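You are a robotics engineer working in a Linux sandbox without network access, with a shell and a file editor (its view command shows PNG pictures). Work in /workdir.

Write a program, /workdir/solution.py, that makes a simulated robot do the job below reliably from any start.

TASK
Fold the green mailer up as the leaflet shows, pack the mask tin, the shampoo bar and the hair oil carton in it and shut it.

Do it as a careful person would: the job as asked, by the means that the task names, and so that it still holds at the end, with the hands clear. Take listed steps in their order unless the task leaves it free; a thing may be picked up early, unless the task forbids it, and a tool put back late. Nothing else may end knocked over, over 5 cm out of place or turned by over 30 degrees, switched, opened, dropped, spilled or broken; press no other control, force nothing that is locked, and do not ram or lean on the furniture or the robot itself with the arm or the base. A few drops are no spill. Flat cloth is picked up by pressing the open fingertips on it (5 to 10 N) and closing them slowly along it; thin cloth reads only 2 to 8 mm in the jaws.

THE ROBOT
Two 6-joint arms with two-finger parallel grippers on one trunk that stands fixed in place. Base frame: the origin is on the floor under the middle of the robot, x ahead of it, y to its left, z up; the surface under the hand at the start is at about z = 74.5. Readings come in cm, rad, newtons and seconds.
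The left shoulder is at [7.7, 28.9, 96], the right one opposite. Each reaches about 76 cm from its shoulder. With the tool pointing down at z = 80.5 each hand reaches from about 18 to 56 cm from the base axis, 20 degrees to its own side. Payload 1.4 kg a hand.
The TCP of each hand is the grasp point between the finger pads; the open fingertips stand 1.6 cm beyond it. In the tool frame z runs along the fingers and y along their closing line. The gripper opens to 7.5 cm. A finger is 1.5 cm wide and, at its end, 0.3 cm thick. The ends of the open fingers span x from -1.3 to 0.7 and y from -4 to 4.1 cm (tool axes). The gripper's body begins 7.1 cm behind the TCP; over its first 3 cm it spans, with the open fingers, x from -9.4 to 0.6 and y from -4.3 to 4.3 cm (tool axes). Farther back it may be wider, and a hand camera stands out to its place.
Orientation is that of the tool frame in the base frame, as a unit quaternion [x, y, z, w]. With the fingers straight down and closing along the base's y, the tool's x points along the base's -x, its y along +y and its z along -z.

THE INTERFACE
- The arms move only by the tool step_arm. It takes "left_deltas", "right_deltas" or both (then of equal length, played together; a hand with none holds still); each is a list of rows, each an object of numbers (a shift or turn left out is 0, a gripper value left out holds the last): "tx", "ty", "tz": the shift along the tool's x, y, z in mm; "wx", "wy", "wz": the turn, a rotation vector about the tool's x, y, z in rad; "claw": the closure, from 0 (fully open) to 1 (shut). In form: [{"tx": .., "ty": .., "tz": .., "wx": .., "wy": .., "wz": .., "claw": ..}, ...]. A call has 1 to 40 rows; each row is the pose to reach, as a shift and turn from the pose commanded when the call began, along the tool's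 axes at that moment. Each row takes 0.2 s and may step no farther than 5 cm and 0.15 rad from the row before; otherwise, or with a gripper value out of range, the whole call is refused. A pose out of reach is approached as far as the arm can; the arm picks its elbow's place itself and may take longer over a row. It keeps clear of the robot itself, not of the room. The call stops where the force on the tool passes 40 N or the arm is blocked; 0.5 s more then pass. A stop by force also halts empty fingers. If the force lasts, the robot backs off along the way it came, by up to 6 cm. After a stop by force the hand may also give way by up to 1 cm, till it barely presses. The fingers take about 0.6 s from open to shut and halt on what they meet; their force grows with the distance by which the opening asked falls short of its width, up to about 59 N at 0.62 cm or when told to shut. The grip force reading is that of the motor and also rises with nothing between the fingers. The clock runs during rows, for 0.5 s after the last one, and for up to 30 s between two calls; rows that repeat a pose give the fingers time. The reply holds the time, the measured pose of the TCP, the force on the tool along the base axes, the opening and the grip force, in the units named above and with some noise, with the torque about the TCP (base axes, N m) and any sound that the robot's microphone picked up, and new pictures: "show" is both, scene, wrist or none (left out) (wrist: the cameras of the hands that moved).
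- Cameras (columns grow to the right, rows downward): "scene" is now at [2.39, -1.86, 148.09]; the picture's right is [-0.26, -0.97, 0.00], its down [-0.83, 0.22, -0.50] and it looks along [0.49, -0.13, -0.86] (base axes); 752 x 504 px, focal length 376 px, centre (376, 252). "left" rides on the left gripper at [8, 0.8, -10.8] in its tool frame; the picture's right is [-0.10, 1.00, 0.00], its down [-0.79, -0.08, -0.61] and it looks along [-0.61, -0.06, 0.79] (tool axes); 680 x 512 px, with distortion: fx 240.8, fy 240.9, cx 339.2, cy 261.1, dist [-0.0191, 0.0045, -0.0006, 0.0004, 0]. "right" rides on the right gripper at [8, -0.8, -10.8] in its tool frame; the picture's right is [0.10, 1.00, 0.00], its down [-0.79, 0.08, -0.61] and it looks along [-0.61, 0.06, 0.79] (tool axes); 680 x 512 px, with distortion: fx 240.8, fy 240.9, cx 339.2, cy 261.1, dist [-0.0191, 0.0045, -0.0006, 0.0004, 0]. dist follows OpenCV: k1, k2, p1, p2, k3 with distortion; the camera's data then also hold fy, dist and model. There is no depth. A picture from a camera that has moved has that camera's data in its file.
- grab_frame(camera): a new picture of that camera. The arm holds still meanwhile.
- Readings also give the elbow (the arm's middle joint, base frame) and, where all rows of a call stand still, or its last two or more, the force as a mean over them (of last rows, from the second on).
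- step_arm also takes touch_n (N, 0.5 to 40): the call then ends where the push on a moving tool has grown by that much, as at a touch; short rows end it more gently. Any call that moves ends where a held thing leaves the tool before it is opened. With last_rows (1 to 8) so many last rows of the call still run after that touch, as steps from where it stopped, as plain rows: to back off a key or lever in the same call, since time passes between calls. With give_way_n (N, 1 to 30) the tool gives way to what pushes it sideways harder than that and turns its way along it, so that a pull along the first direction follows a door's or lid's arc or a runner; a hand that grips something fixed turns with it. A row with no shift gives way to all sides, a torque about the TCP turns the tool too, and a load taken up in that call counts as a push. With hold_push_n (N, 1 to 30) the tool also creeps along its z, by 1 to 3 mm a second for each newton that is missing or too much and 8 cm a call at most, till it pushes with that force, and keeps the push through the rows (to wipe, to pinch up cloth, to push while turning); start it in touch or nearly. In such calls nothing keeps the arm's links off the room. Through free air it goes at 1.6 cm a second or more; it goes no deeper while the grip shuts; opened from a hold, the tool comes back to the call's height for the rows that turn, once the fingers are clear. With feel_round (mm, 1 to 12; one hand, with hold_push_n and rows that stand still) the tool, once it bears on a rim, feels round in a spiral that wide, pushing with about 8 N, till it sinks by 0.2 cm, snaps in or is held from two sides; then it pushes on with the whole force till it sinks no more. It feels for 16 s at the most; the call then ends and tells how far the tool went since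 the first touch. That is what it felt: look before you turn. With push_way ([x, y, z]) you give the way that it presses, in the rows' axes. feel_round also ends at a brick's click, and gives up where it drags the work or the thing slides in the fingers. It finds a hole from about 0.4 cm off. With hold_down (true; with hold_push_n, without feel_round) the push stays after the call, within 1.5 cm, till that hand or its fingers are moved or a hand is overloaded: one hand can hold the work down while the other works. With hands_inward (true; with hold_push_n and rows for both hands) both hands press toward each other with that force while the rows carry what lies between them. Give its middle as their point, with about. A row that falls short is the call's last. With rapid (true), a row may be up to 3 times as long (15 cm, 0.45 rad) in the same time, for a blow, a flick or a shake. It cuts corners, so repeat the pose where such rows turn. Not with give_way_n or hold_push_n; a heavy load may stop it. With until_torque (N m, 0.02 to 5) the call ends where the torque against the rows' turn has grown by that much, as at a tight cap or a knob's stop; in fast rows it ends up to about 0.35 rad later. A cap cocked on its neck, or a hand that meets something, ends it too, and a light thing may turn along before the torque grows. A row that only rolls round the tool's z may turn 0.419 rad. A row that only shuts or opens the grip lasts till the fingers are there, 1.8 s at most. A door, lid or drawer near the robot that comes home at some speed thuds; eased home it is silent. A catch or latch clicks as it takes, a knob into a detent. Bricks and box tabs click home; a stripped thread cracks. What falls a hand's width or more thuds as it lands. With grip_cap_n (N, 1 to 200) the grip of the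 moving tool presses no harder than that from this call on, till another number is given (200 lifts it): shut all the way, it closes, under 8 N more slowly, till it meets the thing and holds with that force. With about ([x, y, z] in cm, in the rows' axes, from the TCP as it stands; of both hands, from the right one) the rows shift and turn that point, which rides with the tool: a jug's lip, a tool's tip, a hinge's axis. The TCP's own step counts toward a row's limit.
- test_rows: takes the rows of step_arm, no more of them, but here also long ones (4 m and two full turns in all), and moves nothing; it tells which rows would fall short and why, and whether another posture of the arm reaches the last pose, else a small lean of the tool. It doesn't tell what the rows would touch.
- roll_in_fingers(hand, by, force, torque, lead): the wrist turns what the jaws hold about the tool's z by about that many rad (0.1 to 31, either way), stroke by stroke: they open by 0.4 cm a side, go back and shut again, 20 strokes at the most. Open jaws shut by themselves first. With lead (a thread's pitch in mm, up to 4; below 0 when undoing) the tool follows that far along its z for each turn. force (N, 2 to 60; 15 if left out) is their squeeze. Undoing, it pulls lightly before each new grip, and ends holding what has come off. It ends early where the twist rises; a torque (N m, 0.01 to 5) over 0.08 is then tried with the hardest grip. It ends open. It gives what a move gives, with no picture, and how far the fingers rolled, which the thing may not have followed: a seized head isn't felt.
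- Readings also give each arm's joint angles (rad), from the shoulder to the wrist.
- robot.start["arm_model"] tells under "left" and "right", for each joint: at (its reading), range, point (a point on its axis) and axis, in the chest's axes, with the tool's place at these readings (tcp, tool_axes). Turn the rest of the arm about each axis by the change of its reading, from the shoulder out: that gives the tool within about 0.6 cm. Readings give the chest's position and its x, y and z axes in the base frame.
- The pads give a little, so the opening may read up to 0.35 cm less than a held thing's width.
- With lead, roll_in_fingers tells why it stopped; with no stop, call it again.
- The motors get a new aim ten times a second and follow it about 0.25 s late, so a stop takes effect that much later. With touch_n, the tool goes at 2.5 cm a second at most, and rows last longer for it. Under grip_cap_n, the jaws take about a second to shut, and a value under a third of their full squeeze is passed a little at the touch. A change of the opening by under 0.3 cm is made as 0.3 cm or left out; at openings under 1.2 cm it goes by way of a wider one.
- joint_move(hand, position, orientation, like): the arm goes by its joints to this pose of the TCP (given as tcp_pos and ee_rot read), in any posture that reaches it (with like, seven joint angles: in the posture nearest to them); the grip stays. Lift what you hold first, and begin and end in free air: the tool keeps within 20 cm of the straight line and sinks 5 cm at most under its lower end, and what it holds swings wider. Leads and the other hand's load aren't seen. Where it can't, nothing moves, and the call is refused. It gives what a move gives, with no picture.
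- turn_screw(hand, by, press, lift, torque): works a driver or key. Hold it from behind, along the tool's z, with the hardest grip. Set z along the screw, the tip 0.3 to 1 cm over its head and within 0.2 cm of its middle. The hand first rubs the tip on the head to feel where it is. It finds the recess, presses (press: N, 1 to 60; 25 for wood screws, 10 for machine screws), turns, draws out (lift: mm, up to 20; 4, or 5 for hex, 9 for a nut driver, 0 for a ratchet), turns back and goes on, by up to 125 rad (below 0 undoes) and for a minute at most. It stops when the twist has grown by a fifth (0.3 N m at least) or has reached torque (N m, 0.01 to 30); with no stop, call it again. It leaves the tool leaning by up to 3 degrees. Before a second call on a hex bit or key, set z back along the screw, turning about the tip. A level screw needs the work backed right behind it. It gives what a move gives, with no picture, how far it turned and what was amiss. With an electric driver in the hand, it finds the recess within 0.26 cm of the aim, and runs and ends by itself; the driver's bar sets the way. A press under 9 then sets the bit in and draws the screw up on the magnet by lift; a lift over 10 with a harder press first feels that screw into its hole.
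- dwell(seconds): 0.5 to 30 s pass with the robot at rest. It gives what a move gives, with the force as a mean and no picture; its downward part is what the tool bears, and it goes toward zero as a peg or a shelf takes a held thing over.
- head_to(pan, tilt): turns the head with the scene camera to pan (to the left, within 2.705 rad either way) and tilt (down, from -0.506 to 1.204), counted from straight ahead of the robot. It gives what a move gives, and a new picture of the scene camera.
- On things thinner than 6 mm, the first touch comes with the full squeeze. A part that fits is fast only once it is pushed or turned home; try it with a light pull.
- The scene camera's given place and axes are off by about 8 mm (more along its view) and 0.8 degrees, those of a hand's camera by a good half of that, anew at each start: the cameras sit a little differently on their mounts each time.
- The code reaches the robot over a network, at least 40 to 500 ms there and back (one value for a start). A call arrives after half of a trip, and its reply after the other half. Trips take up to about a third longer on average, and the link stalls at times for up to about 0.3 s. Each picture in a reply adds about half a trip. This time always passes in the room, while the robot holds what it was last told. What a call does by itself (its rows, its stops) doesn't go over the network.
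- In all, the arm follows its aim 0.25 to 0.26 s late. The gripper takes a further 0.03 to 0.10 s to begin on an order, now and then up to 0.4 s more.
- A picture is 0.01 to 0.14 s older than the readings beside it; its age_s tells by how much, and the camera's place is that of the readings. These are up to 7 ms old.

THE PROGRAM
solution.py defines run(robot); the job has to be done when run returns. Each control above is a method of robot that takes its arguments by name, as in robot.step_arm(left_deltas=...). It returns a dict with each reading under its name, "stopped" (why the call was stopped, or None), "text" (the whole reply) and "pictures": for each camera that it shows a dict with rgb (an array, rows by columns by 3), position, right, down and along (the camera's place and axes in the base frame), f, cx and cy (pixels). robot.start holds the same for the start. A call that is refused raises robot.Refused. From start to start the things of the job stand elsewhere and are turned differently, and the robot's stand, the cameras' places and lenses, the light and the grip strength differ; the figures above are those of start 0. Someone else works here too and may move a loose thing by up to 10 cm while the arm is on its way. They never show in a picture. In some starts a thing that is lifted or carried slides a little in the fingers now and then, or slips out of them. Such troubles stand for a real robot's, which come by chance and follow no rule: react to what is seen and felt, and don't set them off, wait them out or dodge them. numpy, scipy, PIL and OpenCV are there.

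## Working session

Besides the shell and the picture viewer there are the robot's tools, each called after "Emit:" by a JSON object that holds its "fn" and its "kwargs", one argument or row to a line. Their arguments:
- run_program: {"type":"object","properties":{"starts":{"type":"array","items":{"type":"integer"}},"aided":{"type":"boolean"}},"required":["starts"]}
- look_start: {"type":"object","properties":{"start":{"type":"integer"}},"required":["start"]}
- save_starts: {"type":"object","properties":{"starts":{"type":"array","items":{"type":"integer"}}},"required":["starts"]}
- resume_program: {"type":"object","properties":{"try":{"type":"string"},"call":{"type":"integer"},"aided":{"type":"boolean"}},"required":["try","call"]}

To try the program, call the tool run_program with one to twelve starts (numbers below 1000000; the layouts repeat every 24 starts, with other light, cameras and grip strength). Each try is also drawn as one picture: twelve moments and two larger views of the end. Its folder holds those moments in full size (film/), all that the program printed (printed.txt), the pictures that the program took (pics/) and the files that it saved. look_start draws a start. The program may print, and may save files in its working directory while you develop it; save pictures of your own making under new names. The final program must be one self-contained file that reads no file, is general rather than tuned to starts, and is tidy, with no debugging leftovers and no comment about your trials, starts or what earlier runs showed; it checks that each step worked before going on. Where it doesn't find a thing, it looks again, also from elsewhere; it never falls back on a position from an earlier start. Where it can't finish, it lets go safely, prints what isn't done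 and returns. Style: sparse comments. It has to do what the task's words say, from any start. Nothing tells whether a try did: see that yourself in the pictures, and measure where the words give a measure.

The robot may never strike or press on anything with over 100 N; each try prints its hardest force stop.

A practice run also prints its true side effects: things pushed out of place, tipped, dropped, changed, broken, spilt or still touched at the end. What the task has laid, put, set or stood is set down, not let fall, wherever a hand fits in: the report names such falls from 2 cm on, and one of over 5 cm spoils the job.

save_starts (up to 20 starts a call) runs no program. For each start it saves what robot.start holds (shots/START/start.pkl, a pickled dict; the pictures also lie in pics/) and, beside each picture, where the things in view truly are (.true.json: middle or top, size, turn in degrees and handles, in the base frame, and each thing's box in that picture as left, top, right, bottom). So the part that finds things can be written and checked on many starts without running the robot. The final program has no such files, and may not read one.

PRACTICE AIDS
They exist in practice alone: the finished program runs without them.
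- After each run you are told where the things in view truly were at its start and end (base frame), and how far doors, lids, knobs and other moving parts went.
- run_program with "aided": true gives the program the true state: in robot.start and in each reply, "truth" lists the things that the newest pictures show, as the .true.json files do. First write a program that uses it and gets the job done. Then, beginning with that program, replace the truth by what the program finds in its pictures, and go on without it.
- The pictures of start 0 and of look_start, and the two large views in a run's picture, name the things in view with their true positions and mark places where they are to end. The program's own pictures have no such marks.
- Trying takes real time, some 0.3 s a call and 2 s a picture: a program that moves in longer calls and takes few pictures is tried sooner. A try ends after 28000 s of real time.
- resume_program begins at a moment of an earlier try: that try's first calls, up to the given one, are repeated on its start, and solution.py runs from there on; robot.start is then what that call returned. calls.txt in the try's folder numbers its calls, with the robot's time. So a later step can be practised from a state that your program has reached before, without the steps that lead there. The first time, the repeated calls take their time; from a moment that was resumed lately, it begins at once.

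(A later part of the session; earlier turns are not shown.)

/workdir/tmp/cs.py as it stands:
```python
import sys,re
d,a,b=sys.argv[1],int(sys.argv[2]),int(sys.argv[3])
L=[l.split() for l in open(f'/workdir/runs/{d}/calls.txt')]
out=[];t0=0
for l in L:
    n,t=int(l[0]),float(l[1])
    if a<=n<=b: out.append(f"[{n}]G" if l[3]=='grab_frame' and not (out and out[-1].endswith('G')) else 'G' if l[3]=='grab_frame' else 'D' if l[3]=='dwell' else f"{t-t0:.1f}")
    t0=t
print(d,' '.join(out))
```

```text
truly, at the end (base frame, cm): green mailer left wall top middle [39.7, 9.7, 81.0], turned to 89.6 degrees (shut 90.0, open 0.0); green mailer right wall top middle [40.4, -9.3, 81.0], turned to 90.1 degrees (shut 90.0, open 0.0); green mailer right outer wall middle [40.5, -9.6, 77.8], turned to 89.6 degrees (shut 90.0, open 0.0); green mailer left outer wall middle [39.7, 10.0, 77.8], turned to 89.6 degrees (shut 90.0, open 0.0); green mailer right lid wing middle [40.5, -8.5, 78.4], turned to 89.4 degrees (shut 90.0, open 0.0); green mailer left lid wing middle [39.8, 8.7, 78.4], turned to 93.9 degrees (shut 90.0, open 0.0); green mailer right inner wall middle [40.4, -8.9, 77.9], turned to 89.2 degrees (shut 90.0, open 0.0); green mailer left inner wall middle [39.7, 9.3, 77.9], turned to 89.7 degrees (shut 90.0, open 0.0); green mailer lid middle [40.1, 0.2, 80.7], turned to 91.2 degrees (shut 90.0, open 0.0); green mailer front wall middle [34.4, 0.0, 77.8], turned to 89.2 degrees (shut 90.0, open 0.0); green mailer back wall middle [45.7, 0.4, 77.8], turned to 91.2 degrees (shut 90.0, open 0.0)
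truly, parts that move: green mailer right front ear turns from 90 (shut) to 0 (open) degrees: -0 at the start, -0 to 157.7 on the way, 89.5 at the end; green mailer left front ear turns from 90 (shut) to 0 (open) degrees: -0 at the start, -0 to 163.8 on the way, 89.5 at the end; green mailer right outer wall turns from 90 (shut) to 0 (open) degrees: -0 at the start, -0 to 90.4 on the way, 89.6 at the end; green mailer right wall top turns from 90 (shut) to 0 (open) degrees: 0 at the start, -0.1 to 98.1 on the way, 90.1 at the end; green mailer right inner wall turns from 90 (shut) to 0 (open) degrees: 0 at the start, 0 to 107.7 on the way, 89.2 at the end; green mailer left outer wall turns from 90 (shut) to 0 (open) degrees: -0 at the start, -0 to 90.4 on the way, 89.6 at the end; green mailer left wall top turns from 90 (shut) to 0 (open) degrees: 0 at the start, 0 to 98.3 on the way, 89.6 at the end; green mailer front wall turns from 90 (shut) to 0 (open) degrees: 0 at the start, 0 to 102.5 on the way, 89.2 at the end
Trying to bring the mailer to its place: stopped in row 7 (right hand): the force on the tool passed its limit at 40 N (the readings are from after the stop); the commanded pose is now the measured one.
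The mailer is folded, packed and shut.

start 90: the program ran to its end; ended at 1183 s after 553 calls; force stops 1, the hardest at 40 N; side effects: none; picture: runs/094_start90/film.png
truly, at the start (base frame, cm): green mailer middle [36.6, 0.9, 74.6], turned -93.0 degrees; mask tin middle [44.4, -32.9, 75.7], turned -174.0 degrees; green mailer inside top [37.0, 0.9, 74.8], turned -93.0 degrees; shampoo bar middle [26.8, 30.7, 75.5], turned -121.0 degrees; hair oil carton middle [56.6, 23.7, 75.6], turned 123.0 degrees; green mailer left front ear middle [28.5, 13.3, 74.6], turned to -0.0 degrees (shut 90.0, open 0.0); green mailer right front ear middle [27.3, -10.6, 74.6], turned to -0.0 degrees (shut 90.0, open 0.0); green mailer left outer wall middle [37.2, 13.9, 74.6], turned to -0.0 degrees (shut 90.0, open 0.0); green mailer left wall top middle [37.4, 17.4, 74.6], turned to 0.0 degrees (shut 90.0, open 0.0); green mailer left inner wall middle [37.6, 20.8, 74.6], turned to 0.0 degrees (shut 90.0, open 0.0); green mailer front wall middle [27.8, 1.4, 74.6], turned to 0.0 degrees (shut 90.0, open 0.0); green mailer right outer wall middle [35.9, -12.1, 74.6], turned to -0.0 degrees (shut 90.0, open 0.0); green mailer right wall top middle [35.7, -15.6, 74.6], turned to 0.0 degrees (shut 90.0, open 0.0); green mailer right inner wall middle [35.6, -19.0, 74.6], turned to 0.0 degrees (shut 90.0, open 0.0); green mailer left back ear middle [45.9, 12.4, 74.6], turned to 0.0 degrees (shut 90.0, open 0.0); green mailer right back ear middle [44.6, -11.5, 74.6], turned to 0.0 degrees (shut 90.0, open 0.0)
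truly, at the end (base frame, cm): green mailer middle [41.2, -0.8, 74.6], turned -89.0 degrees; mask tin middle [40.8, 2.0, 76.0], turned 82.0 degrees; green mailer inside top [41.6, -0.8, 74.8], turned -89.0 degrees; shampoo bar middle [26.8, 30.7, 75.5], turned -121.0 degrees; hair oil carton middle [59.5, 23.4, 75.6], turned 84.0 degrees; green mailer left lid wing middle [46.9, 10.3, 86.5], turned to -0.1 degrees (shut 90.0, open 0.0); green mailer right lid wing middle [47.2, -11.7, 86.5], turned to 0.2 degrees (shut 90.0, open 0.0); green mailer left wall top middle [41.1, 8.7, 80.9], turned to 91.1 degrees (shut 90.0, open 0.0); green mailer right wall top middle [41.4, -10.3, 81.0], turned to 90.4 degrees (shut 90.0, open 0.0); green mailer left outer wall middle [41.1, 9.1, 77.8], turned to 89.6 degrees (shut 90.0, open 0.0); green mailer left inner wall middle [41.1, 8.4, 77.8], turned to 88.3 degrees (shut 90.0, open 0.0); green mailer right outer wall middle [41.4, -10.6, 77.8], turned to 89.6 degrees (shut 90.0, open 0.0); green mailer tuck flap middle [47.2, -0.7, 94.7], turned to -0.8 degrees (shut 90.0, open 0.0); green mailer right inner wall middle [41.4, -9.9, 77.8], turned to 89.0 degrees (shut 90.0, open 0.0); green mailer lid middle [47.0, -0.7, 86.4], turned to -0.1 degrees (shut 90.0, open 0.0); green mailer front wall middle [35.6, -0.8, 77.8], turned to 89.8 degrees (shut 90.0, open 0.0)
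truly, parts that move: green mailer left front ear turns from 90 (shut) to 0 (open) degrees: -0 at the start, -0 to 162.6 on the way, 89.5 at the end; green mailer right front ear turns from 90 (shut) to 0 (open) degrees: -0 at the start, -0 to 159.5 on the way, 89.5 at the end; green mailer left outer wall turns from 90 (shut) to 0 (open) degrees: -0 at the start, -0 to 90.4 on the way, 89.6 at the end; green mailer left wall top turns from 90 (shut) to 0 (open) degrees: 0 at the start, 0 to 98 on the way, 91.1 at the end; green mailer left inner wall turns from 90 (shut) to 0 (open) degrees: 0 at the start, 0 to 108 on the way, 88.3 at the end; green mailer front wall turns from 90 (shut) to 0 (open) degrees: 0 at the start, -0.8 to 103.5 on the way, 89.8 at the end; green mailer right outer wall turns from 90 (shut) to 0 (open) degrees: -0 at the start, -0 to 90.4 on the way, 89.6 at the end; green mailer right wall top turns from 90 (shut) to 0 (open) degrees: 0 at the start, -0.1 to 98.2 on the way, 90.4 at the end
Trying to bring the mailer to its place: stopped in row 4 (right hand): the force on the tool passed its limit at 40 N (the readings are from after the stop); the commanded pose is now the measured one.
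Trying to lift the front wall: the front wall has not risen.
Trying to pack the shampoo bar: out of reach.
Trying to pack the shampoo bar: out of reach.
Trying to pack the shampoo bar: out of reach.
Trying to pack the shampoo bar: out of reach.
Trying to pack the shampoo bar: out of reach.
Trying to pack the shampoo bar: out of reach.
Stopped: it was not possible to pack the shampoo bar. Not done: pack the things, shut the mailer.

start 91: the program ran to its end; ended at 1380 s after 586 calls; force stops 0; side effects: none; picture: runs/094_start91/film.png
truly, at the start (base frame, cm): green mailer middle [46.1, -0.7, 74.6], turned -76.0 degrees; mask tin middle [65.2, -27.9, 75.7], turned 84.0 degrees; green mailer inside top [46.5, -0.6, 74.8], turned -76.0 degrees; shampoo bar middle [36.1, 26.1, 75.5], turned 105.0 degrees; hair oil carton middle [75.9, 14.9, 75.6], turned 178.0 degrees; green mailer left inner wall middle [41.5, 18.6, 74.6], turned to 0.0 degrees (shut 90.0, open 0.0); green mailer left wall top middle [42.3, 15.3, 74.6], turned to 0.0 degrees (shut 90.0, open 0.0); green mailer left front ear middle [34.9, 8.9, 74.6], turned to -0.0 degrees (shut 90.0, open 0.0); green mailer left outer wall middle [43.1, 11.9, 74.6], turned to -0.0 degrees (shut 90.0, open 0.0); green mailer front wall middle [37.6, -2.8, 74.6], turned to 0.0 degrees (shut 90.0, open 0.0); green mailer right front ear middle [40.5, -14.4, 74.6], turned to -0.0 degrees (shut 90.0, open 0.0); green mailer left back ear middle [51.8, 13.0, 74.6], turned to 0.0 degrees (shut 90.0, open 0.0); green mailer right outer wall middle [49.2, -13.4, 74.6], turned to -0.0 degrees (shut 90.0, open 0.0); green mailer right wall top middle [50.0, -16.7, 74.6], turned to 0.0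 degrees (shut 90.0, open 0.0); green mailer right inner wall middle [50.8, -20.1, 74.6], turned to 0.0 degrees (shut 90.0, open 0.0); green mailer left lid wing middle [60.6, 14.1, 74.6], turned to 0.0 degrees (shut 90.0, open 0.0)
truly, at the end (base frame, cm): green mailer left wall top middle [41.4, 8.9, 81.0], turned to 90.4 degrees (shut 90.0, open 0.0); green mailer right wall top middle [41.8, -10.1, 81.0], turned to 89.6 degrees (shut 90.0, open 0.0); green mailer left outer wall middle [41.4, 9.2, 77.8], turned to 89.6 degrees (shut 90.0, open 0.0); green mailer left lid wing middle [41.5, 8.1, 78.4], turned to 90.7 degrees (shut 90.0, open 0.0); green mailer right outer wall middle [41.8, -10.5, 77.8], turned to 89.6 degrees (shut 90.0, open 0.0); green mailer left inner wall middle [41.4, 8.5, 77.8], turned to 88.9 degrees (shut 90.0, open 0.0); green mailer right lid wing middle [41.8, -9.3, 78.4], turned to 90.2 degrees (shut 90.0, open 0.0); green mailer right inner wall middle [41.7, -9.8, 77.9], turned to 89.7 degrees (shut 90.0, open 0.0); green mailer lid middle [41.6, -0.6, 80.7], turned to 91.2 degrees (shut 90.0, open 0.0); green mailer front wall middle [35.9, -0.7, 77.8], turned to 89.2 degrees (shut 90.0, open 0.0); green mailer back wall middle [47.2, -0.5, 77.8], turned to 91.2 degrees (shut 90.0, open 0.0)
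truly, parts that move: green mailer left inner wall turns from 90 (shut) to 0 (open) degrees: 0 at the start, 0 to 109.3 on the way, 88.9 at the end; green mailer left wall top turns from 90 (shut) to 0 (open) degrees: 0 at the start, 0 to 98.1 on the way, 90.4 at the end; green mailer left front ear turns from 90 (shut) to 0 (open) degrees: -0 at the start, -0 to 158.5 on the way, 89.5 at the end; green mailer left outer wall turns from 90 (shut) to 0 (open) degrees: -0 at the start, -0 to 90.4 on the way, 89.6 at the end; green mailer front wall turns from 90 (shut) to 0 (open) degrees: 0 at the start, 0 to 103 on the way, 89.2 at the end; green mailer right front ear turns from 90 (shut) to 0 (open) degrees: -0 at the start, -0 to 160.1 on the way, 89.5 at the end; green mailer left back ear turns from 90 (shut) to 0 (open) degrees: 0 at the start, -2.5 to 148 on the way, 89.5 at the end; green mailer right outer wall turns from 90 (shut) to 0 (open) degrees: -0 at the start, -0 to 90.4 on the way, 89.6 at the end
The mailer is folded, packed and shut.

start 92: the program ran to its end; ended at 1462 s after 592 calls; force stops 1, the hardest at 40 N; side effects: none; picture: runs/094_start92/film.png
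truly, at the start (base frame, cm): green mailer middle [45.3, -9.3, 74.6], turned -178.0 degrees; mask tin middle [45.7, -48.8, 75.7], turned -178.0 degrees; green mailer inside top [45.3, -9.7, 74.8], turned -178.0 degrees; shampoo bar middle [52.6, 21.5, 75.5], turned 30.0 degrees; hair oil carton middle [36.5, 28.7, 75.6], turned 93.0 degrees; green mailer right back ear middle [33.7, -18.4, 74.6], turned to 0.0 degrees (shut 90.0, open 0.0); green mailer right wall top middle [28.8, -10.0, 74.6], turned to 0.0 degrees (shut 90.0, open 0.0); green mailer right outer wall middle [32.3, -9.8, 74.6], turned to -0.0 degrees (shut 90.0, open 0.0); green mailer right inner wall middle [25.4, -10.1, 74.6], turned to 0.0 degrees (shut 90.0, open 0.0); green mailer right lid wing middle [35.0, -27.2, 74.6], turned to 0.0 degrees (shut 90.0, open 0.0); green mailer right front ear middle [32.9, -1.1, 74.6], turned to -0.0 degrees (shut 90.0, open 0.0); green mailer back wall middle [45.6, -18.1, 74.6], turned to -0.0 degrees (shut 90.0, open 0.0); green mailer lid middle [46.0, -26.7, 74.6], turned to -0.0 degrees (shut 90.0, open 0.0); green mailer front wall middle [44.9, -0.5, 74.6], turned to 0.0 degrees (shut 90.0, open 0.0); green mailer tuck flap middle [46.4, -35.0, 74.6], turned to -0.0 degrees (shut 90.0, open 0.0); green mailer left back ear middle [57.6, -17.4, 74.6], turned to 0.0 degrees (shut 90.0, open 0.0)
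truly, at the end (base frame, cm): green mailer right wall top middle [40.7, -7.9, 81.0], turned to 89.7 degrees (shut 90.0, open 0.0); green mailer left wall top middle [41.3, 11.1, 81.0], turned to 90.0 degrees (shut 90.0, open 0.0); green mailer right outer wall middle [40.6, -8.3, 77.8], turned to 89.6 degrees (shut 90.0, open 0.0); green mailer right lid wing middle [40.8, -7.1, 78.4], turned to 89.1 degrees (shut 90.0, open 0.0); green mailer right inner wall middle [40.7, -7.5, 77.9], turned to 89.7 degrees (shut 90.0, open 0.0); green mailer left outer wall middle [41.3, 11.4, 77.8], turned to 89.6 degrees (shut 90.0, open 0.0); green mailer left lid wing middle [41.4, 10.1, 78.4], turned to 94.9 degrees (shut 90.0, open 0.0); green mailer left inner wall middle [41.3, 10.7, 77.9], turned to 89.3 degrees (shut 90.0, open 0.0); green mailer lid middle [41.0, 1.6, 80.7], turned to 91.2 degrees (shut 90.0, open 0.0); green mailer front wall middle [35.3, 1.8, 77.8], turned to 89.2 degrees (shut 90.0, open 0.0); green mailer back wall middle [46.6, 1.4, 77.8], turned to 91.2 degrees (shut 90.0, open 0.0)
truly, parts that move: green mailer right back ear turns from 90 (shut) to 0 (open) degrees: 0 at the start, -3 to 147.6 on the way, 89.5 at the end; green mailer right wall top turns from 90 (shut) to 0 (open) degrees: 0 at the start, -0.1 to 98.2 on the way, 89.7 at the end; green mailer right outer wall turns from 90 (shut) to 0 (open) degrees: -0 at the start, -0 to 90.4 on the way, 89.6 at the end; green mailer right inner wall turns from 90 (shut) to 0 (open) degrees: 0 at the start, 0 to 111.2 on the way, 89.7 at the end; green mailer right lid wing turns from 90 (shut) to 0 (open) degrees: 0 at the start, 0 to 156.3 on the way, 89.1 at the end; green mailer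 right front ear turns from 90 (shut) to 0 (open) degrees: -0 at the start, -0 to 158.1 on the way, 89.5 at the end; green mailer back wall turns from 90 (shut) to 0 (open) degrees: -0 at the start, -0 to 136.1 on the way, 91.2 at the end; green mailer lid turns from 90 (shut) to 0 (open) degrees: -0 at the start, -10.6 to 91.3 on the way, 91.2 at the end
The mailer is folded, packed and shut.

start 93: the program ran to its end; ended at 1471 s after 632 calls; force stops 1, the hardest at 40 N; side effects: none; picture: runs/094_start93/film.png
truly, at the start (base frame, cm): green mailer middle [38.9, 7.0, 74.6], turned -94.0 degrees; mask tin middle [52.3, -25.5, 75.7], turned -134.0 degrees; green mailer inside top [39.3, 7.0, 74.8], turned -94.0 degrees; shampoo bar middle [51.9, 30.2, 75.5], turned 41.0 degrees; hair oil carton middle [57.6, 23.5, 75.6], turned 82.0 degrees; green mailer left inner wall middle [40.2, 26.9, 74.6], turned to 0.0 degrees (shut 90.0, open 0.0); green mailer left wall top middle [39.9, 23.4, 74.6], turned to 0.0 degrees (shut 90.0, open 0.0); green mailer right wall top middle [37.8, -9.5, 74.6], turned to 0.0 degrees (shut 90.0, open 0.0); green mailer right inner wall middle [37.6, -12.9, 74.6], turned to 0.0 degrees (shut 90.0, open 0.0); green mailer right front ear middle [29.4, -4.4, 74.6], turned to -0.0 degrees (shut 90.0, open 0.0); green mailer left outer wall middle [39.7, 20.0, 74.6], turned to -0.0 degrees (shut 90.0, open 0.0); green mailer right outer wall middle [38.0, -6.0, 74.6], turned to -0.0 degrees (shut 90.0, open 0.0); green mailer left front ear middle [31.0, 19.5, 74.6], turned to -0.0 degrees (shut 90.0, open 0.0); green mailer left back ear middle [48.3, 18.4, 74.6], turned to 0.0 degrees (shut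 90.0, open 0.0); green mailer right back ear middle [46.7, -5.5, 74.6], turned to 0.0 degrees (shut 90.0, open 0.0); green mailer front wall middle [30.1, 7.6, 74.6], turned to 0.0 degrees (shut 90.0, open 0.0)
truly, at the end (base frame, cm): green mailer right wall top middle [39.5, -8.5, 81.0], turned to 89.7 degrees (shut 90.0, open 0.0); green mailer left wall top middle [40.0, 10.5, 80.9], turned to 91.2 degrees (shut 90.0, open 0.0); green mailer right outer wall middle [39.5, -8.8, 77.8], turned to 89.6 degrees (shut 90.0, open 0.0); green mailer right lid wing middle [39.6, -7.7, 78.4], turned to 89.1 degrees (shut 90.0, open 0.0); green mailer right inner wall middle [39.5, -8.1, 77.9], turned to 89.6 degrees (shut 90.0, open 0.0); green mailer left outer wall middle [40.0, 10.9, 77.8], turned to 89.6 degrees (shut 90.0, open 0.0); green mailer left lid wing middle [40.1, 9.7, 78.4], turned to 89.4 degrees (shut 90.0, open 0.0); green mailer left inner wall middle [40.0, 10.2, 77.8], turned to 88.1 degrees (shut 90.0, open 0.0); green mailer lid middle [39.8, 1.0, 80.7], turned to 91.2 degrees (shut 90.0, open 0.0); green mailer front wall middle [34.1, 1.2, 77.8], turned to 89.2 degrees (shut 90.0, open 0.0); green mailer back wall middle [45.3, 0.9, 77.8], turned to 91.2 degrees (shut 90.0, open 0.0)
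truly, parts that move: green mailer left inner wall turns from 90 (shut) to 0 (open) degrees: 0 at the start, -0.1 to 110.6 on the way, 88.1 at the end; green mailer left wall top turns from 90 (shut) to 0 (open) degrees: 0 at the start, -0.1 to 98.3 on the way, 91.2 at the end; green mailer right wall top turns from 90 (shut) to 0 (open) degrees: 0 at the start, -0.1 to 98.5 on the way, 89.7 at the end; green mailer right inner wall turns from 90 (shut) to 0 (open) degrees: 0 at the start, 0 to 105.6 on the way, 89.6 at the end; green mailer right front ear turns from 90 (shut) to 0 (open) degrees: -0 at the start, -0 to 160.9 on the way, 89.5 at the end; green mailer left outer wall turns from 90 (shut) to 0 (open) degrees: -0 at the start, -0 to 90.4 on the way, 89.6 at the end; green mailer right outer wall turns from 90 (shut) to 0 (open) degrees: -0 at the start, -0 to 90.4 on the way, 89.6 at the end; green mailer left front ear turns from 90 (shut) to 0 (open) degrees: -0 at the start, -0 to 163 on the way, 89.5 at the end
Trying to set the shampoo bar aside: stopped in row 6 (left hand): the held thing left the tool; the commanded pose is now the measured one.
Trying to bring the mailer to its place: stopped in row 4 (right hand): the force on the tool passed its limit at 40 N (the readings are from after the stop); the commanded pose is now the measured one.
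The mailer is folded, packed and shut.

start 94: the program ran to its end; ended at 1430 s after 607 calls; force stops 0; side effects: none; picture: runs/094_start94/film.png
truly, at the start (base frame, cm): green mailer middle [45.8, -5.0, 74.6], turned -76.0 degrees; mask tin middle [59.1, -42.6, 75.7], turned -19.0 degrees; green mailer inside top [46.2, -4.9, 74.8], turned -76.0 degrees; shampoo bar middle [41.6, 26.6, 75.5], turned 74.0 degrees; hair oil carton middle [54.2, 17.8, 75.6], turned -41.0 degrees; green mailer front wall middle [37.3, -7.2, 74.6], turned to 0.0 degrees (shut 90.0, open 0.0); green mailer right front ear middle [40.4, -18.8, 74.6], turned to -0.0 degrees (shut 90.0, open 0.0); green mailer right outer wall middle [49.0, -17.6, 74.6], turned to -0.0 degrees (shut 90.0, open 0.0); green mailer left front ear middle [34.4, 4.5, 74.6], turned to -0.0 degrees (shut 90.0, open 0.0); green mailer right wall top middle [49.9, -20.9, 74.6], turned to 0.0 degrees (shut 90.0, open 0.0); green mailer right inner wall middle [50.8, -24.3, 74.6], turned to 0.0 degrees (shut 90.0, open 0.0); green mailer left outer wall middle [42.6, 7.6, 74.6], turned to -0.0 degrees (shut 90.0, open 0.0); green mailer right back ear middle [57.2, -14.4, 74.6], turned to 0.0 degrees (shut 90.0, open 0.0); green mailer back wall middle [54.3, -2.8, 74.6], turned to -0.0 degrees (shut 90.0, open 0.0); green mailer left wall top middle [41.7, 11.0, 74.6], turned to 0.0 degrees (shut 90.0, open 0.0); green mailer left inner wall middle [40.8, 14.3, 74.6], turned to 0.0 degrees (shut 90.0, open 0.0)
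truly, at the end (base frame, cm): green mailer right wall top middle [40.5, -10.3, 81.0], turned to 90.0 degrees (shut 90.0, open 0.0); green mailer left wall top middle [41.5, 8.7, 80.9], turned to 90.7 degrees (shut 90.0, open 0.0); green mailer right outer wall middle [40.5, -10.7, 77.8], turned to 89.6 degrees (shut 90.0, open 0.0); green mailer right lid wing middle [40.6, -9.4, 78.4], turned to 94.0 degrees (shut 90.0, open 0.0); green mailer right inner wall middle [40.5, -10.0, 77.9], turned to 89.3 degrees (shut 90.0, open 0.0); green mailer left outer wall middle [41.5, 9.0, 77.8], turned to 89.6 degrees (shut 90.0, open 0.0); green mailer left lid wing middle [41.5, 7.7, 78.4], turned to 92.5 degrees (shut 90.0, open 0.0); green mailer left inner wall middle [41.4, 8.3, 77.8], turned to 88.6 degrees (shut 90.0, open 0.0); green mailer lid middle [41.0, -0.8, 80.7], turned to 91.2 degrees (shut 90.0, open 0.0); green mailer front wall middle [35.3, -0.5, 77.8], turned to 89.2 degrees (shut 90.0, open 0.0); green mailer back wall middle [46.6, -1.1, 77.8], turned to 91.2 degrees (shut 90.0, open 0.0)
truly, parts that move: green mailer front wall turns from 90 (shut) to 0 (open) degrees: 0 at the start, -0.8 to 103.3 on the way, 89.2 at the end; green mailer right front ear turns from 90 (shut) to 0 (open) degrees: -0 at the start, -0 to 157.8 on the way, 89.5 at the end; green mailer right outer wall turns from 90 (shut) to 0 (open) degrees: -0 at the start, -0 to 90.4 on the way, 89.6 at the end; green mailer left front ear turns from 90 (shut) to 0 (open) degrees: -0 at the start, -0 to 158.1 on the way, 89.5 at the end; green mailer right wall top turns from 90 (shut) to 0 (open) degrees: 0 at the start, -0.2 to 98.1 on the way, 90 at the end; green mailer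 right inner wall turns from 90 (shut) to 0 (open) degrees: 0 at the start, 0 to 108.5 on the way, 89.3 at the end; green mailer left outer wall turns from 90 (shut) to 0 (open) degrees: -0 at the start, -0 to 90.5 on the way, 89.6 at the end; green mailer right back ear turns from 90 (shut) to 0 (open) degrees: 0 at the start, -1.4 to 151.3 on the way, 89.5 at the end
Trying to lift the front wall: the front wall has not risen.
The mailer is folded, packed and shut.

start 95: the program ran to its end; ended at 1297 s after 612 calls; force stops 0; side effects: none; picture: runs/094_start95/film.png
truly, at the start (base frame, cm): green mailer middle [45.0, 4.2, 74.6], turned -54.0 degrees; mask tin middle [31.1, -28.7, 75.7], turned 175.0 degrees; green mailer inside top [45.3, 4.4, 74.8], turned -54.0 degrees; shampoo bar middle [40.7, 36.1, 75.5], turned 9.0 degrees; hair oil carton middle [49.2, 36.9, 75.6], turned -15.0 degrees; green mailer left inner wall middle [33.3, 20.3, 74.6], turned to 0.0 degrees (shut 90.0, open 0.0); green mailer left wall top middle [35.3, 17.5, 74.6], turned to 0.0 degrees (shut 90.0, open 0.0); green mailer left outer wall middle [37.4, 14.7, 74.6], turned to -0.0 degrees (shut 90.0, open 0.0); green mailer front wall middle [37.9, -1.0, 74.6], turned to 0.0 degrees (shut 90.0, open 0.0); green mailer left back ear middle [45.0, 19.0, 74.6], turned to 0.0 degrees (shut 90.0, open 0.0); green mailer left front ear middle [31.0, 8.8, 74.6], turned to -0.0 degrees (shut 90.0, open 0.0); green mailer right front ear middle [45.1, -10.6, 74.6], turned to -0.0 degrees (shut 90.0, open 0.0); green mailer left lid wing middle [52.7, 23.4, 74.6], turned to 0.0 degrees (shut 90.0, open 0.0); green mailer right outer wall middle [52.7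, -6.3, 74.6], turned to -0.0 degrees (shut 90.0, open 0.0); green mailer back wall middle [52.2, 9.4, 74.6], turned to -0.0 degrees (shut 90.0, open 0.0); green mailer right wall top middle [54.7, -9.1, 74.6], turned to 0.0 degrees (shut 90.0, open 0.0)
truly, at the end (base frame, cm): green mailer middle [42.8, 2.4, 74.6], turned -96.0 degrees; mask tin middle [43.5, 7.0, 76.0], turned 9.0 degrees; green mailer inside top [43.2, 2.4, 74.8], turned -96.0 degrees; shampoo bar middle [43.0, -2.6, 75.8], turned 89.0 degrees; hair oil carton middle [42.9, 1.8, 75.9], turned -95.0 degrees; green mailer left lid wing middle [46.8, 10.7, 86.5], turned to 90.8 degrees (shut 90.0, open 0.0); green mailer left wall top middle [43.7, 11.9, 80.9], turned to 91.4 degrees (shut 90.0, open 0.0); green mailer tuck flap middle [48.2, 1.9, 94.7], turned to -0.7 degrees (shut 90.0, open 0.0); green mailer right lid wing middle [45.1, -6.4, 86.5], turned to 92.8 degrees (shut 90.0, open 0.0); green mailer left outer wall middle [43.7, 12.2, 77.8], turned to 89.6 degrees (shut 90.0, open 0.0); green mailer left inner wall middle [43.7, 11.5, 77.8], turned to 88.0 degrees (shut 90.0, open 0.0); green mailer right wall top middle [41.8, -7.1, 81.0], turned to 89.5 degrees (shut 90.0, open 0.0); green mailer lid middle [48.3, 1.9, 86.4], turned to -0.2 degrees (shut 90.0, open 0.0); green mailer front wall middle [37.1, 3.0, 77.8], turned to 89.2 degrees (shut 90.0, open 0.0); green mailer right outer wall middle [41.8, -7.4, 77.8], turned to 89.6 degrees (shut 90.0, open 0.0); green mailer right inner wall middle [41.9, -6.7, 77.9], turned to 89.9 degrees (shut 90.0, open 0.0)
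truly, parts that move: green mailer left inner wall turns from 90 (shut) to 0 (open) degrees: 0 at the start, 0 to 106.4 on the way, 88 at the end; green mailer left wall top turns from 90 (shut) to 0 (open) degrees: 0 at the start, -0.1 to 98.1 on the way, 91.4 at the end; green mailer left outer wall turns from 90 (shut) to 0 (open) degrees: -0 at the start, -0 to 90.4 on the way, 89.6 at the end; green mailer front wall turns from 90 (shut) to 0 (open) degrees: 0 at the start, 0 to 103.2 on the way, 89.2 at the end; green mailer left back ear turns from 90 (shut) to 0 (open) degrees: 0 at the start, -3.3 to 148.1 on the way, 89.5 at the end; green mailer left front ear turns from 90 (shut) to 0 (open) degrees: -0 at the start, -0 to 159.1 on the way, 89.5 at the end; green mailer right front ear turns from 90 (shut) to 0 (open) degrees: -0 at the start, -0 to 159.3 on the way, 89.5 at the end; green mailer left lid wing turns from 90 (shut) to 0 (open) degrees: 0 at the start, -0.1 to 155.8 on the way, 90.8 at the end
Trying to pack the hair oil carton: the hair oil carton has been moved.
Trying to bring the mailer to its place: no hand can move the mailer.
Trying to bring the mailer to its place: no hand can move the mailer.
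Trying to bring the mailer to its place: no hand can move the mailer.
Trying to bring the mailer to its place: no hand can move the mailer.
Trying to bring the mailer to its place: no hand can move the mailer.
Trying to bring the mailer to its place: no hand can move the mailer.
Trying to bring the mailer to its place: no hand can move the mailer.
Trying to bring the mailer to its place: no hand can move the mailer.
Trying to bring the mailer to its place: no hand can move the mailer.
Stopped: it was not possible to bring the mailer to its place. Not done: shut the mailer.
```

```bash
cd /workdir; cat dev/g_items.py | sed -n 95,264p; sed -n 1,45p dev/h_lid.py
```

```text
        _, score, _, (j, i) = cv2.minMaxLoc(total)
        return score, yaw, i, j
    _, yaw, i, j = match(0) if thing.round else max(map(match, max(map(match, yaws))[1] + np.arange(-12, 12, 2)))
    sure = []
    for view, m in zip(views, maps):
        inside, patch = shape(view, yaw), m[i:i + 2 * half + 1, j:j + 2 * half + 1]
        core = patch[cv2.erode(inside, np.ones((6, 6))) > 0]
        ring = patch[cv2.dilate(inside, np.ones((27, 27))) > cv2.dilate(inside, np.ones((11, 11)))]
        sure.append(min(np.mean(core > 0.2), (1.25 if thing.round else 2.5) * np.mean(core > 0.75)) - 2 * np.mean(ring > 0.75))
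    return max(sure), pose((*grid[i + half, j + half, :2], z), rot(EZ, yaw))


def grip_room(rig, hand, T, width, points, rise):
    """The smallest margin, in reach or in distance, of a hand that comes down from above."""
    other = rig.arm[OTHER[hand]].parts()
    margin = min(10 * rig.arm[hand].room(Aim(shifted(T, height * EZ))) - 0.6 for height in (0, rise))
    for height in (0, rise / 2, rise):
        if margin > 0:
            E = shifted(T, height * EZ)
            parts = capsules(hand, E, width)
            margin = min(margin, rig.wall_gap(parts) - 1.5, arm_gap(parts, other) - 4,
                         point_gaps(E, width, parts, points).min() + 0.3)
    return margin


def ways_to_take(rig, thing, points, leans, skews):
    """Each free way of taking a thing: its cost, the hand, its lean, the thing's pose as held, and the opening."""
    ways = []
    for hand, lean, skew in product(HANDS, leans, skews[:1] if thing.round else skews):
        options = []
        for turn, spare in product(thing.turns(), (1.9, 1.3)):
            start = thing.T @ turn @ pose((0, 0, 0), rot(EZ, skew))
            width = thing.size[0] + spare + abs(skew) / 25
            room = grip_room(rig, hand, start @ thing.grip(lean), width, points, 5)
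            if room > 0:
                ease = min(rig.arm[hand].room(Aim(start @ thing.grip(lean))), 0.5)
                options.append((abs(lean) / 8 + abs(skew) / 3 - 8 * min(room, 1) - 10 * ease - spare, hand, lean, start, width))
        ways += sorted(options, key=lambda way: way[0])[:1]
    return sorted(ways, key=lambda way: way[0])


def free_spots(rig, thing, areas):
    """Places outside the given areas where a thing can wait, lengthwise to a shoulder, each with a cost."""
    table, spots = rig.table, []
    grid = level(np.arange(table.front + 5, 68, 1.5), np.arange(table.right + 9, min(table.left - 9, 55), 1.5)).reshape(-1, 3)
    for spot in grid[distance_from(areas, grid) > np.hypot(*thing.size[:2]) / 2 + 2]:
        distance, way = from_shoulder('left' if spot[1] > 0 else 'right', spot)
        crowd = min(np.linalg.norm(other.T[:3, 3] - spot) for other in rig.things if other is not thing)
        if 27 < distance < 60 and crowd > 10 and np.linalg.norm(table.leaflet - spot, axis=1).min() > 10:
            cost = np.linalg.norm(spot - thing.T[:3, 3]) / 3 + abs(distance - 45) / 3 + max(0, 13 - crowd)
            spots.append((cost, pose(spot, np.column_stack([np.cross(way, EZ), way, EZ]))))
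    return sorted(spots, key=lambda spot: spot[0])[:80]


def confirm_thing(rig, hand, thing):
    """Looks at a thing from just above it and returns the small shift that brings the last sighting onto it."""
    before = thing.T
    seen = locate(thing, [rig.look(hand)], before[:2, 3], 12, before[2, 3])
    if seen is None:
        raise Moved(f'the {thing.name} is not where it was')
    if thing.round:
        thing.T = pose(seen[:3, 3], before[:3, :3])
    else:
        thing.T = min((seen @ turn for turn in thing.turns()), key=lambda T: gap(T, before)[1])
    if gap(thing.T, before)[0] > 1.2 or gap(thing.T, before)[1] > 15:
        raise Moved(f'the {thing.name} has been moved')
    return thing.T @ inv(before)


def carry(rig, box, thing, way, goal, rise):
    """Takes the thing up and sets it down at a goal, which it comes down to from a height."""
    _, hand, lean, start, width = way
    G, arm = thing.grip(lean), rig.arm[hand]
    rig.travel(hand, Aim(shifted(start @ G, 5 * EZ), width), box)
    start = confirm_thing(rig, hand, thing) @ start
    rig.go(hand, Aim(shifted(start @ G, 1.8 * EZ)))
    rig.settle(hand)
    rig.go(hand, Aim(start @ G), step=1)
    rig.go(hand, Aim(start @ G, 0), grip=18)

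    def check_hold():
        if abs(arm.width() - thing.size[0]) > 0.5:
            raise Trouble(f'the {thing.name} is not held as it should be')
    check_hold()
    rig.load, arm.aim = apply(inv(G), thing.cloud(np.eye(4))) - 0.8 * G[2, :3], arm.aim.but(width=0)
    rig.go(hand, Aim(shifted(start @ G, (8 if in_mailer(box, thing) else 2.8) * EZ)), step=1.5)
    rig.travel(hand, Aim(shifted(goal @ G, rise * EZ)), box, but=thing)
    check_hold()
    rig.settle(hand)
    rig.go(hand, Aim(shifted(goal @ G, 0.6 * EZ)), step=1.2)
    rig.settle(hand)
    rig.go(hand, Aim(goal @ G, push=(0, 0, -2)), step=0.4)
    check_hold()
    rig.load, thing.T = None, goal
    rig.go(hand, Aim(goal @ G, thing.size[0] + (0.5 if in_mailer(box, thing) else 1.2)), step=4)
    rig.go(hand, Aim(shifted(goal @ G, max(rise, 5) * EZ)), step=1, grip=200)
    if not in_mailer(box, thing):
        rig.go(hand, arm.aim.but(width=7.5))
        confirm_thing(rig, hand, thing)


def in_mailer(box, thing):
    x, y, _ = apply(inv(box.M), thing.T[:3, 3])
    return abs(x) < 9 and abs(y) < 5.5 and box.angle['front'] > 60


def seen_inside(thing, view):
    """Whether the head's camera shows the thing lying on the mailer's floor near where it was put."""
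    z = TABLE + 2 * HALF_BOARD
    spot = np.r_[thing.T[:2, 3], z + thing.size[2]]
    sure, T = fit_thing(thing, [view], [colour_votes(view, thing.colour)], spot, z, [heading(thing.T)])
    thing.T = T if sure > 0.6 else thing.T
    return sure > 0.6


def draw_nearer(rig, box, thing):
    """Hooks a fingertip over the far side of a thing that is too far off for a grip, and draws it toward the shoulder."""
    hand = 'left' if thing.T[1, 3] > 0 else 'right'
    way, roll, hooks = from_shoulder(hand, thing.T[:3, 3])[1], 100 * SIDE[hand], []
    sides = [(s * thing.T[:3, k], thing.size[k]) for s in (1, -1) for k in (0, 1)]
    for out, depth in [(way, thing.size[0])] if thing.round else sides:
        tip = thing.T[:3, 3] + (depth / 2 + 1) * out + (way - out * (way @ out)) + (thing.size[2] - 0.2) * EZ
        hooks += [(out @ way, tip, out)] * int(from_shoulder(hand, tip)[0] < 76)
    if not hooks:
        raise Trouble(f'the {thing.name} is out of reach')
    _, tip, out = max(hooks, key=lambda hook: hook[0])
    others, track = cKDTree(rig.obstacles(box, thing)[:, :2]), [tip]
    while len(track) < 11 and others.query((thing.cloud() - len(track) * out)[:, :2])[0].min() > 0.3:
        track.append(track[-1] - out)
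    rig.travel(hand, fingertip(hand, tip + 3 * EZ, roll=roll), box)
    rig.settle(hand)
    drag(rig, {hand: track}, 2, roll)
    thing.T = shifted(thing.T, track[-1] - tip)
    rig.go(hand, rig.arm[hand].aim.but(width=7.5))
    confirm_thing(rig, hand, thing)


def set_aside(rig, box, thing, areas):
    """Moves a thing out of the areas, to where it is easy to take for packing."""
    points = rig.obstacles(box, thing)
    ways = ways_to_take(rig, thing, points, (0, -15, 15, -30, 30, -44), (0, 22, -22))
    if not ways:
        return draw_nearer(rig, box, thing)
    for (_, spot), way in sorted(product(free_spots(rig, thing, areas), ways), key=lambda pair: pair[0][0] + pair[1][0]):
        for turn in thing.turns()[::3 if thing.round else 1]:
            if grip_room(rig, way[1], spot @ turn @ thing.grip(way[2]), thing.size[0] + 1.2, points, 5) > 0.3:
                return carry(rig, box, thing, way, spot @ turn, 2.8)
    raise Trouble(f'there is no room to set the {thing.name} aside')


def pack(rig, box, thing):
    """Sets a thing in its place in the mailer, or first where a hand can take it the right way round."""
    ways = ways_to_take(rig, thing, rig.obstacles(box, thing), (PACKING_LEAN,), (0, 12, -12))
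    if not ways:
        return set_aside(rig, box, thing, [apply(box.M, rectangle(-18, 18, -14, 16))])
    if thing is rig.things[-1]:
        spread_things(rig, box, thing)
    carry(rig, box, thing, ways[0], box.M @ thing.slot, 8)


def spread_things(rig, box, carton):
    """Opens the fingers between the tin and the bar, which slides them apart to leave room for the carton."""
    hand, T = 'left', box.M @ shifted(carton.slot @ carton.grip(PACKING_LEAN), -0.5 * EZ)
    rig.travel(hand, Aim(shifted(T, 7 * EZ), 0), box)
    confirm(rig, hand, box)
    rig.go(hand, Aim(shifted(T, 2.2 * EZ)), step=1.5)
    rig.settle(hand)
    rig.go(hand, Aim(T), step=1)
    rig.go(hand, Aim(T, 3.5), step=0.3)
    rig.go(hand, Aim(T, 2), Aim(shifted(T, 7 * EZ)), step=1.2)


# ---------------------------------------------------------------- the lid

LID_UP = 15


def wing_finger(box, s, a, force=0.0, off=0.0):
    """The leading finger on a wing, while the other one passes behind the lid, which gives way to the push."""
    z = -(EY * cosd(66) + s * EX * sind(66))
    R = box.frames()['lid'][:3, :3] @ tool(np.zeros(3), z, -s * np.cross(EZ, z))[:3, :3]
    radius, width = np.interp(a, [90, 150], [4.2, 3.4]), np.interp(a, [95, 110, 140, 160], [6.2, 5.4, 2.6, 1.2])
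    give = np.interp(a, [0, 20, 50, 100], [0, 13, 13, 0]) * (force > 0)
    stage = box.folded({('wing', s): a, 'lid': box.angle['lid'] + give})
    return touching(stage, ('wing', s), ((8.7 + radius) * s, 17.6), R, force, off, width, np.sign(R[:, 1] @ box.normal('lid')))


def fold_wing(rig, box, s, top=160):
    hand, name = end_hand(s), ('wing', s)
    box = observe(rig, hold_front_wall(rig, box, -s, 88))
    start = box.angle[name]
    rig.travel(hand, wing_finger(box, s, start, off=1.5), box)
    rig.go(hand, *[wing_finger(box, s, a, np.interp(a, [0, 20, 100, 140], [1, 3, 3, 0]))
                   for a in np.linspace(start, top, 16)], step=1)
    rig.wait(6)
    rig.go(hand, *[wing_finger(box, s, a) for a in np.linspace(top, 75, 6)], wing_finger(box, s, 75, off=1.5), step=1.2)
    return release_front_wall(rig, box.folded({name: 92}), -s, 88)


def on_tuck(box, width=0.0, back=0.0, slant=50):
    z = -(EY * cosd(slant) + EX * sind(slant))
    return Aim(box.M @ box.frames()['tuck'] @ tool(np.array([3.5, 26.3, 0]) - back * z, z, np.cross(EZ, z)), width)


def fold_tuck(rig, box, top=104):
    """Pinches the tuck flap and rolls it forward about its crease, the lid leaning back to make room."""
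    def grip(a, width=0.0, back=0.0):
        lid = box.angle['lid'] - np.interp(a, [30, 100], [6, 24]) * min(a / 30, 1)
        return on_tuck(box.folded({'tuck': a, 'lid': lid}), width, back)
    box = observe(rig, hold_front_wall(rig, box, -1, 88))
    start = box.angle['tuck']
    rig.travel('right', grip(start, 3.5, 6.5), box)
    rig.go('right', grip(start, 3.5), grip(start), step=1.2)
    rig.go('right', *map(grip, np.linspace(start, top, 12)), step=1.2)
    rig.wait(6)
```

```bash
cd /workdir && cat dev/e_arrange.py; sed -n 100,146p dev/a_base.py; python3 tmp/cs.py 094_start90 440 553
```

```text
# ---------------------------------------------------------------- laying the blank straight

PIVOT = pose((0, 4.5, 0))
DRAG_SPOTS = [[(x, y, HALF_BOARD) for x, y in pair] for pair in (
    [(19.5, 0), (-19.5, 0)], [(13, 0), (-13, 0)], [(0, 25.5), (0, -8.8)],
    [(6, 20), (-6.5, -8.8)], [(6, 20), (6.5, -8.8)], [(6, 20), (-19.5, 0)])]


def work_places(table):
    """Where the mailer is worked on: first with its lid to the left, then with its front wall to the robot."""
    x, y = min(max(42, table.front + 9), table.back - 27.5), max(0, table.right + 52)
    return lying(x, y - 7, 0), lying(x, y, -90)


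def turning(M, goal, table, share):
    """The flat blank's pose part of the way to a goal, kept off the leaflet and the wall."""
    T = blend(M @ PIVOT, goal @ PIVOT, share) @ inv(PIVOT)
    rim = apply(T, SILHOUETTE)
    return shifted(T, [min(0, table.back - 2.5 - rim[:, 0].max()), max(0, table.right + 2.5 - rim[:, 1].min()), 0])


def rectangle(x0, x1, y0, y1):
    return np.array([(x0, y0, 0), (x1, y0, 0), (x1, y1, 0), (x0, y1, 0)])


def swept_areas(M, table):
    """Outlines of where the mailer and the hands will pass close over the table."""
    across, facing = work_places(table)
    shares = np.linspace(0, 1, 25)
    return ([apply(T, SILHOUETTE) for T in [M] + [turning(M, across, table, s) for s in shares]]
            + [apply(blend(across, facing, s), rectangle(-24, 24, -8, 9)) for s in shares[::2]]
            + [apply(across, rectangle(-5, 13, -18, 38)), apply(facing, rectangle(-37, 37, -9, 11))])


def distance_from(areas, points):
    outlines = [area[:, :2].astype(np.float32) for area in areas]
    return np.array([min(-cv2.pointPolygonTest(outline, p[:2], True) for outline in outlines)
                     for p in np.asarray(points).tolist()])


def from_shoulder(hand, point):
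    """The level distance and the way from a shoulder to a point."""
    d = np.array([point[0] - 6, point[1] - 30 * SIDE[hand], 0])
    return np.linalg.norm(d), unit(d)


def fingertip(hand, tip, push=(0, 0, 0), roll=0):
    """Shut fingers on a point, leaning back toward the shoulder as far as the reach asks for."""
    distance, way = from_shoulder(hand, tip)
    lean = np.interp(distance, [40, 60, 72], [0, 34, 60])
    z = way * sind(lean) - EZ * cosd(lean)
    return Aim(tool(tip, z, rot(z, roll) @ -way), 0, push)


def drag(rig, tracks, force, roll=0):
    """Presses the fingertips on what lies under the starts of their tracks and draws it along them."""
    def each(aims):
        return {hand: [fingertip(hand, *aim, roll=roll) for aim in aims(track)] for hand, track in tracks.items()}
    down = -force * EZ
    rig.move(2, **each(lambda track: [(track[0] + 0.8 * EZ,)]))
    rig.move(0.7, **each(lambda track: [(track[0],), (track[0], down)]
                         + [(b, down + 0.38 * force * unit(b - a + 1e-6)) for a, b in zip(track, track[1:])]
                         + [(track[-1], down)]))
    rig.move(1.5, **each(lambda track: [(track[-1],), (track[-1] + 5 * EZ,)]))


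def slide_blank(rig, box, goal):
    """Turns and slides the flat blank toward a goal by two far-apart spots, as far as one stroke of both hands goes."""
    turn = gap(box.M, goal)[1]
    stages = [box.M] + [turning(box.M, goal, rig.table, s) for s in np.linspace(0, min(1.2, 72 / max(turn, 1)), 9)[1:]]
    best = (1, 0)
    for pair, sign, order in product(DRAG_SPOTS, (1, -1), (1, -1)):
        spots = dict(zip(HANDS, (np.array(pair) * [sign, 1, 1])[::order]))
        margins = []
        for T in stages:
            tips = {hand: apply(T, spot) for hand, spot in spots.items()}
            aims = {hand: fingertip(hand, tip) for hand, tip in tips.items()}
            parts = [capsules(hand, aim.T, 0) for hand, aim in aims.items()]
            margin = min(arm_gap(*parts) - 4, *(rig.wall_gap(p) - 2 for p in parts),
                         *(tip[0] - rig.table.front - 3 for tip in tips.values()),
                         *(30 * rig.arm[hand].room(raised(aim, h)) - 3 for hand, aim in aims.items() for h in (0, 5)))
            if margin < 0:
                break
            margins.append(margin)
        merit = min(margins + [3]) + np.linalg.norm(np.subtract(*pair)) / 5
        best = max(best, (len(margins), merit, spots), key=lambda option: option[:2])
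    if best[0] < 2:
        raise Trouble('the hands cannot reach the blank')
    stages = stages[:best[0]]
    tracks = {hand: [apply(T, spot) for T in stages] for hand, spot in best[2].items()}
    for hand in HANDS:
        rig.travel(hand, fingertip(hand, tracks[hand][0] + 5 * EZ), box)
    confirm(rig, 'right', box)
    drag(rig, tracks, 6)
    return Mailer(blend(box.M, stages[-1], 0.8), box.angle)
# ---------------------------------------------------------------- kinematics

LIMITS = np.array([[-2.58, 3.01], [-1.53, 2.05], [0.035, 3.05], [-1.535, 1.535], [0.035, 3.1], [-2.059, 2.059]])
STIFFNESS = np.array([80, 80, 80, 10, 10, 10.0])
FRICTION = np.radians([0.16, 0.37, 0.24, 0.29, 0.32, 0.21])
UPPER, FORE, FORE_BEND = 26.4, np.hypot(24.5, 6.0), np.arctan2(6.0, 24.5)


def joints(hand, T):
    """Joint angles for a tool pose, and the room to the nearest limit (rad; below 0 it is out of reach)."""
    s = SIDE[hand]
    w = apply(T, [-4.4, 0, -16.63]) - [6, 30 * s, 96]
    a = np.arctan2(w[1], w[0])
    R = rot(EZ, -np.degrees(a)) @ T[:3, :3]
    z = R[:, 2]
    yaw, pitch = np.arcsin(np.clip(z[1], -1, 1)), np.arctan2(-z[2], z[0])
    r, h = np.hypot(w[0], w[1]) - 2 - 7.4 * np.cos(pitch), w[2] + 7.4 * np.sin(pitch)
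    d = np.hypot(r, h)
    bend = np.arccos(np.clip((d * d - UPPER ** 2 - FORE ** 2) / (2 * UPPER * FORE), -1, 1))
    q2 = np.arctan2(r, h) - np.arctan2(FORE * np.sin(bend), UPPER + FORE * np.cos(bend))
    q3 = bend + FORE_BEND
    y = (rot(EY, np.degrees(pitch)) @ rot(EZ, np.degrees(yaw))).T @ R[:, 1]
    q = np.array([-s * a, q2, q3, pitch - q2 - q3 + np.pi / 2, np.pi / 2 + s * yaw, -s * np.arctan2(y[2], y[1])])
    return q, min((q - LIMITS[:, 0]).min(), (LIMITS[:, 1] - q).min(), (UPPER + FORE - 0.5 - d) / 10)


def chain(hand, q):
    """The tool's pose for joint angles (or a stack of them), with a point on each joint and its axis."""
    s = SIDE[hand]
    spots = np.array([[6, 0, 96], [8, 0, 96], [8, 0, 122.4], [32.5, 0, 128.4], [39.9, 0, 128.4], [39.9, 0, 128.4]])
    spots += [0, 30 * s, 0]
    T, points, axes = np.tile(np.eye(4), q.shape[:-1] + (1, 1)), [], []
    for p, a, angle in zip(spots, (-s * EZ, EY, EY, EY, s * EZ, -s * EX), (q - np.array([0, 0, 1, 0, 1, 0]) * np.pi / 2).T):
        points.append(T[..., :3, :3] @ p + T[..., :3, 3])
        axes.append(T[..., :3, :3] @ a)
        K = np.array([[0, -a[2], a[1], 0], [a[2], 0, -a[0], 0], [-a[1], a[0], 0, 0], [0, 0, 0, 0]])
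        K[:3, 3] = -K[:3, :3] @ p
        T = T @ (np.eye(4) + np.multiply.outer(np.sin(angle), K) + np.multiply.outer(1 - np.cos(angle), K @ K))
    return T @ pose([56.53, 30 * s, 124], np.column_stack([-EZ, EY, EX])), np.array(points), np.array(axes)


def weight_torques(hand, q):
    T, p, axes = chain(hand, q)
    centres = np.array([p[0], (p[1] + p[2]) / 2, (p[2] + p[3]) / 2, (p[3] + p[4]) / 2, p[4], apply(T, [-3.5, 0, -10])])
    kg = np.array([0, 1.4, 1.0, 0.45, 0.4, 0.7])
    return np.array([np.cross(kg[i:] @ (centres[i:] - p[i]), -0.0981 * EZ) @ axes[i] for i in range(6)])

094_start90 2.1 0.9 0.9 0.9 1.7 1.5 2.6 7.2 [448]G G G G 4.2 [453]G 1.2 1.3 2.2 [457]G G G 2.3 2.5 [462]G G G G G G G 1.8 3.5 [471]G 1.3 1.4 2.1 [475]G G G 3.6 [479]G G G G G G G 1.8 3.5 [488]G 1.2 1.4 2.1 [492]G G G 3.5 [496]G G G G G G G 1.7 3.6 [505]G 1.2 0.9 2.1 [509]G G G 3.8 [513]G G G G G G G 1.8 3.5 [522]G 1.2 1.1 2.2 [526]G G G 4.0 [530]G G G G G G G 1.8 3.6 [539]G 1.2 1.4 2.1 [543]G G G 3.6 [547]G G G G G G G
```

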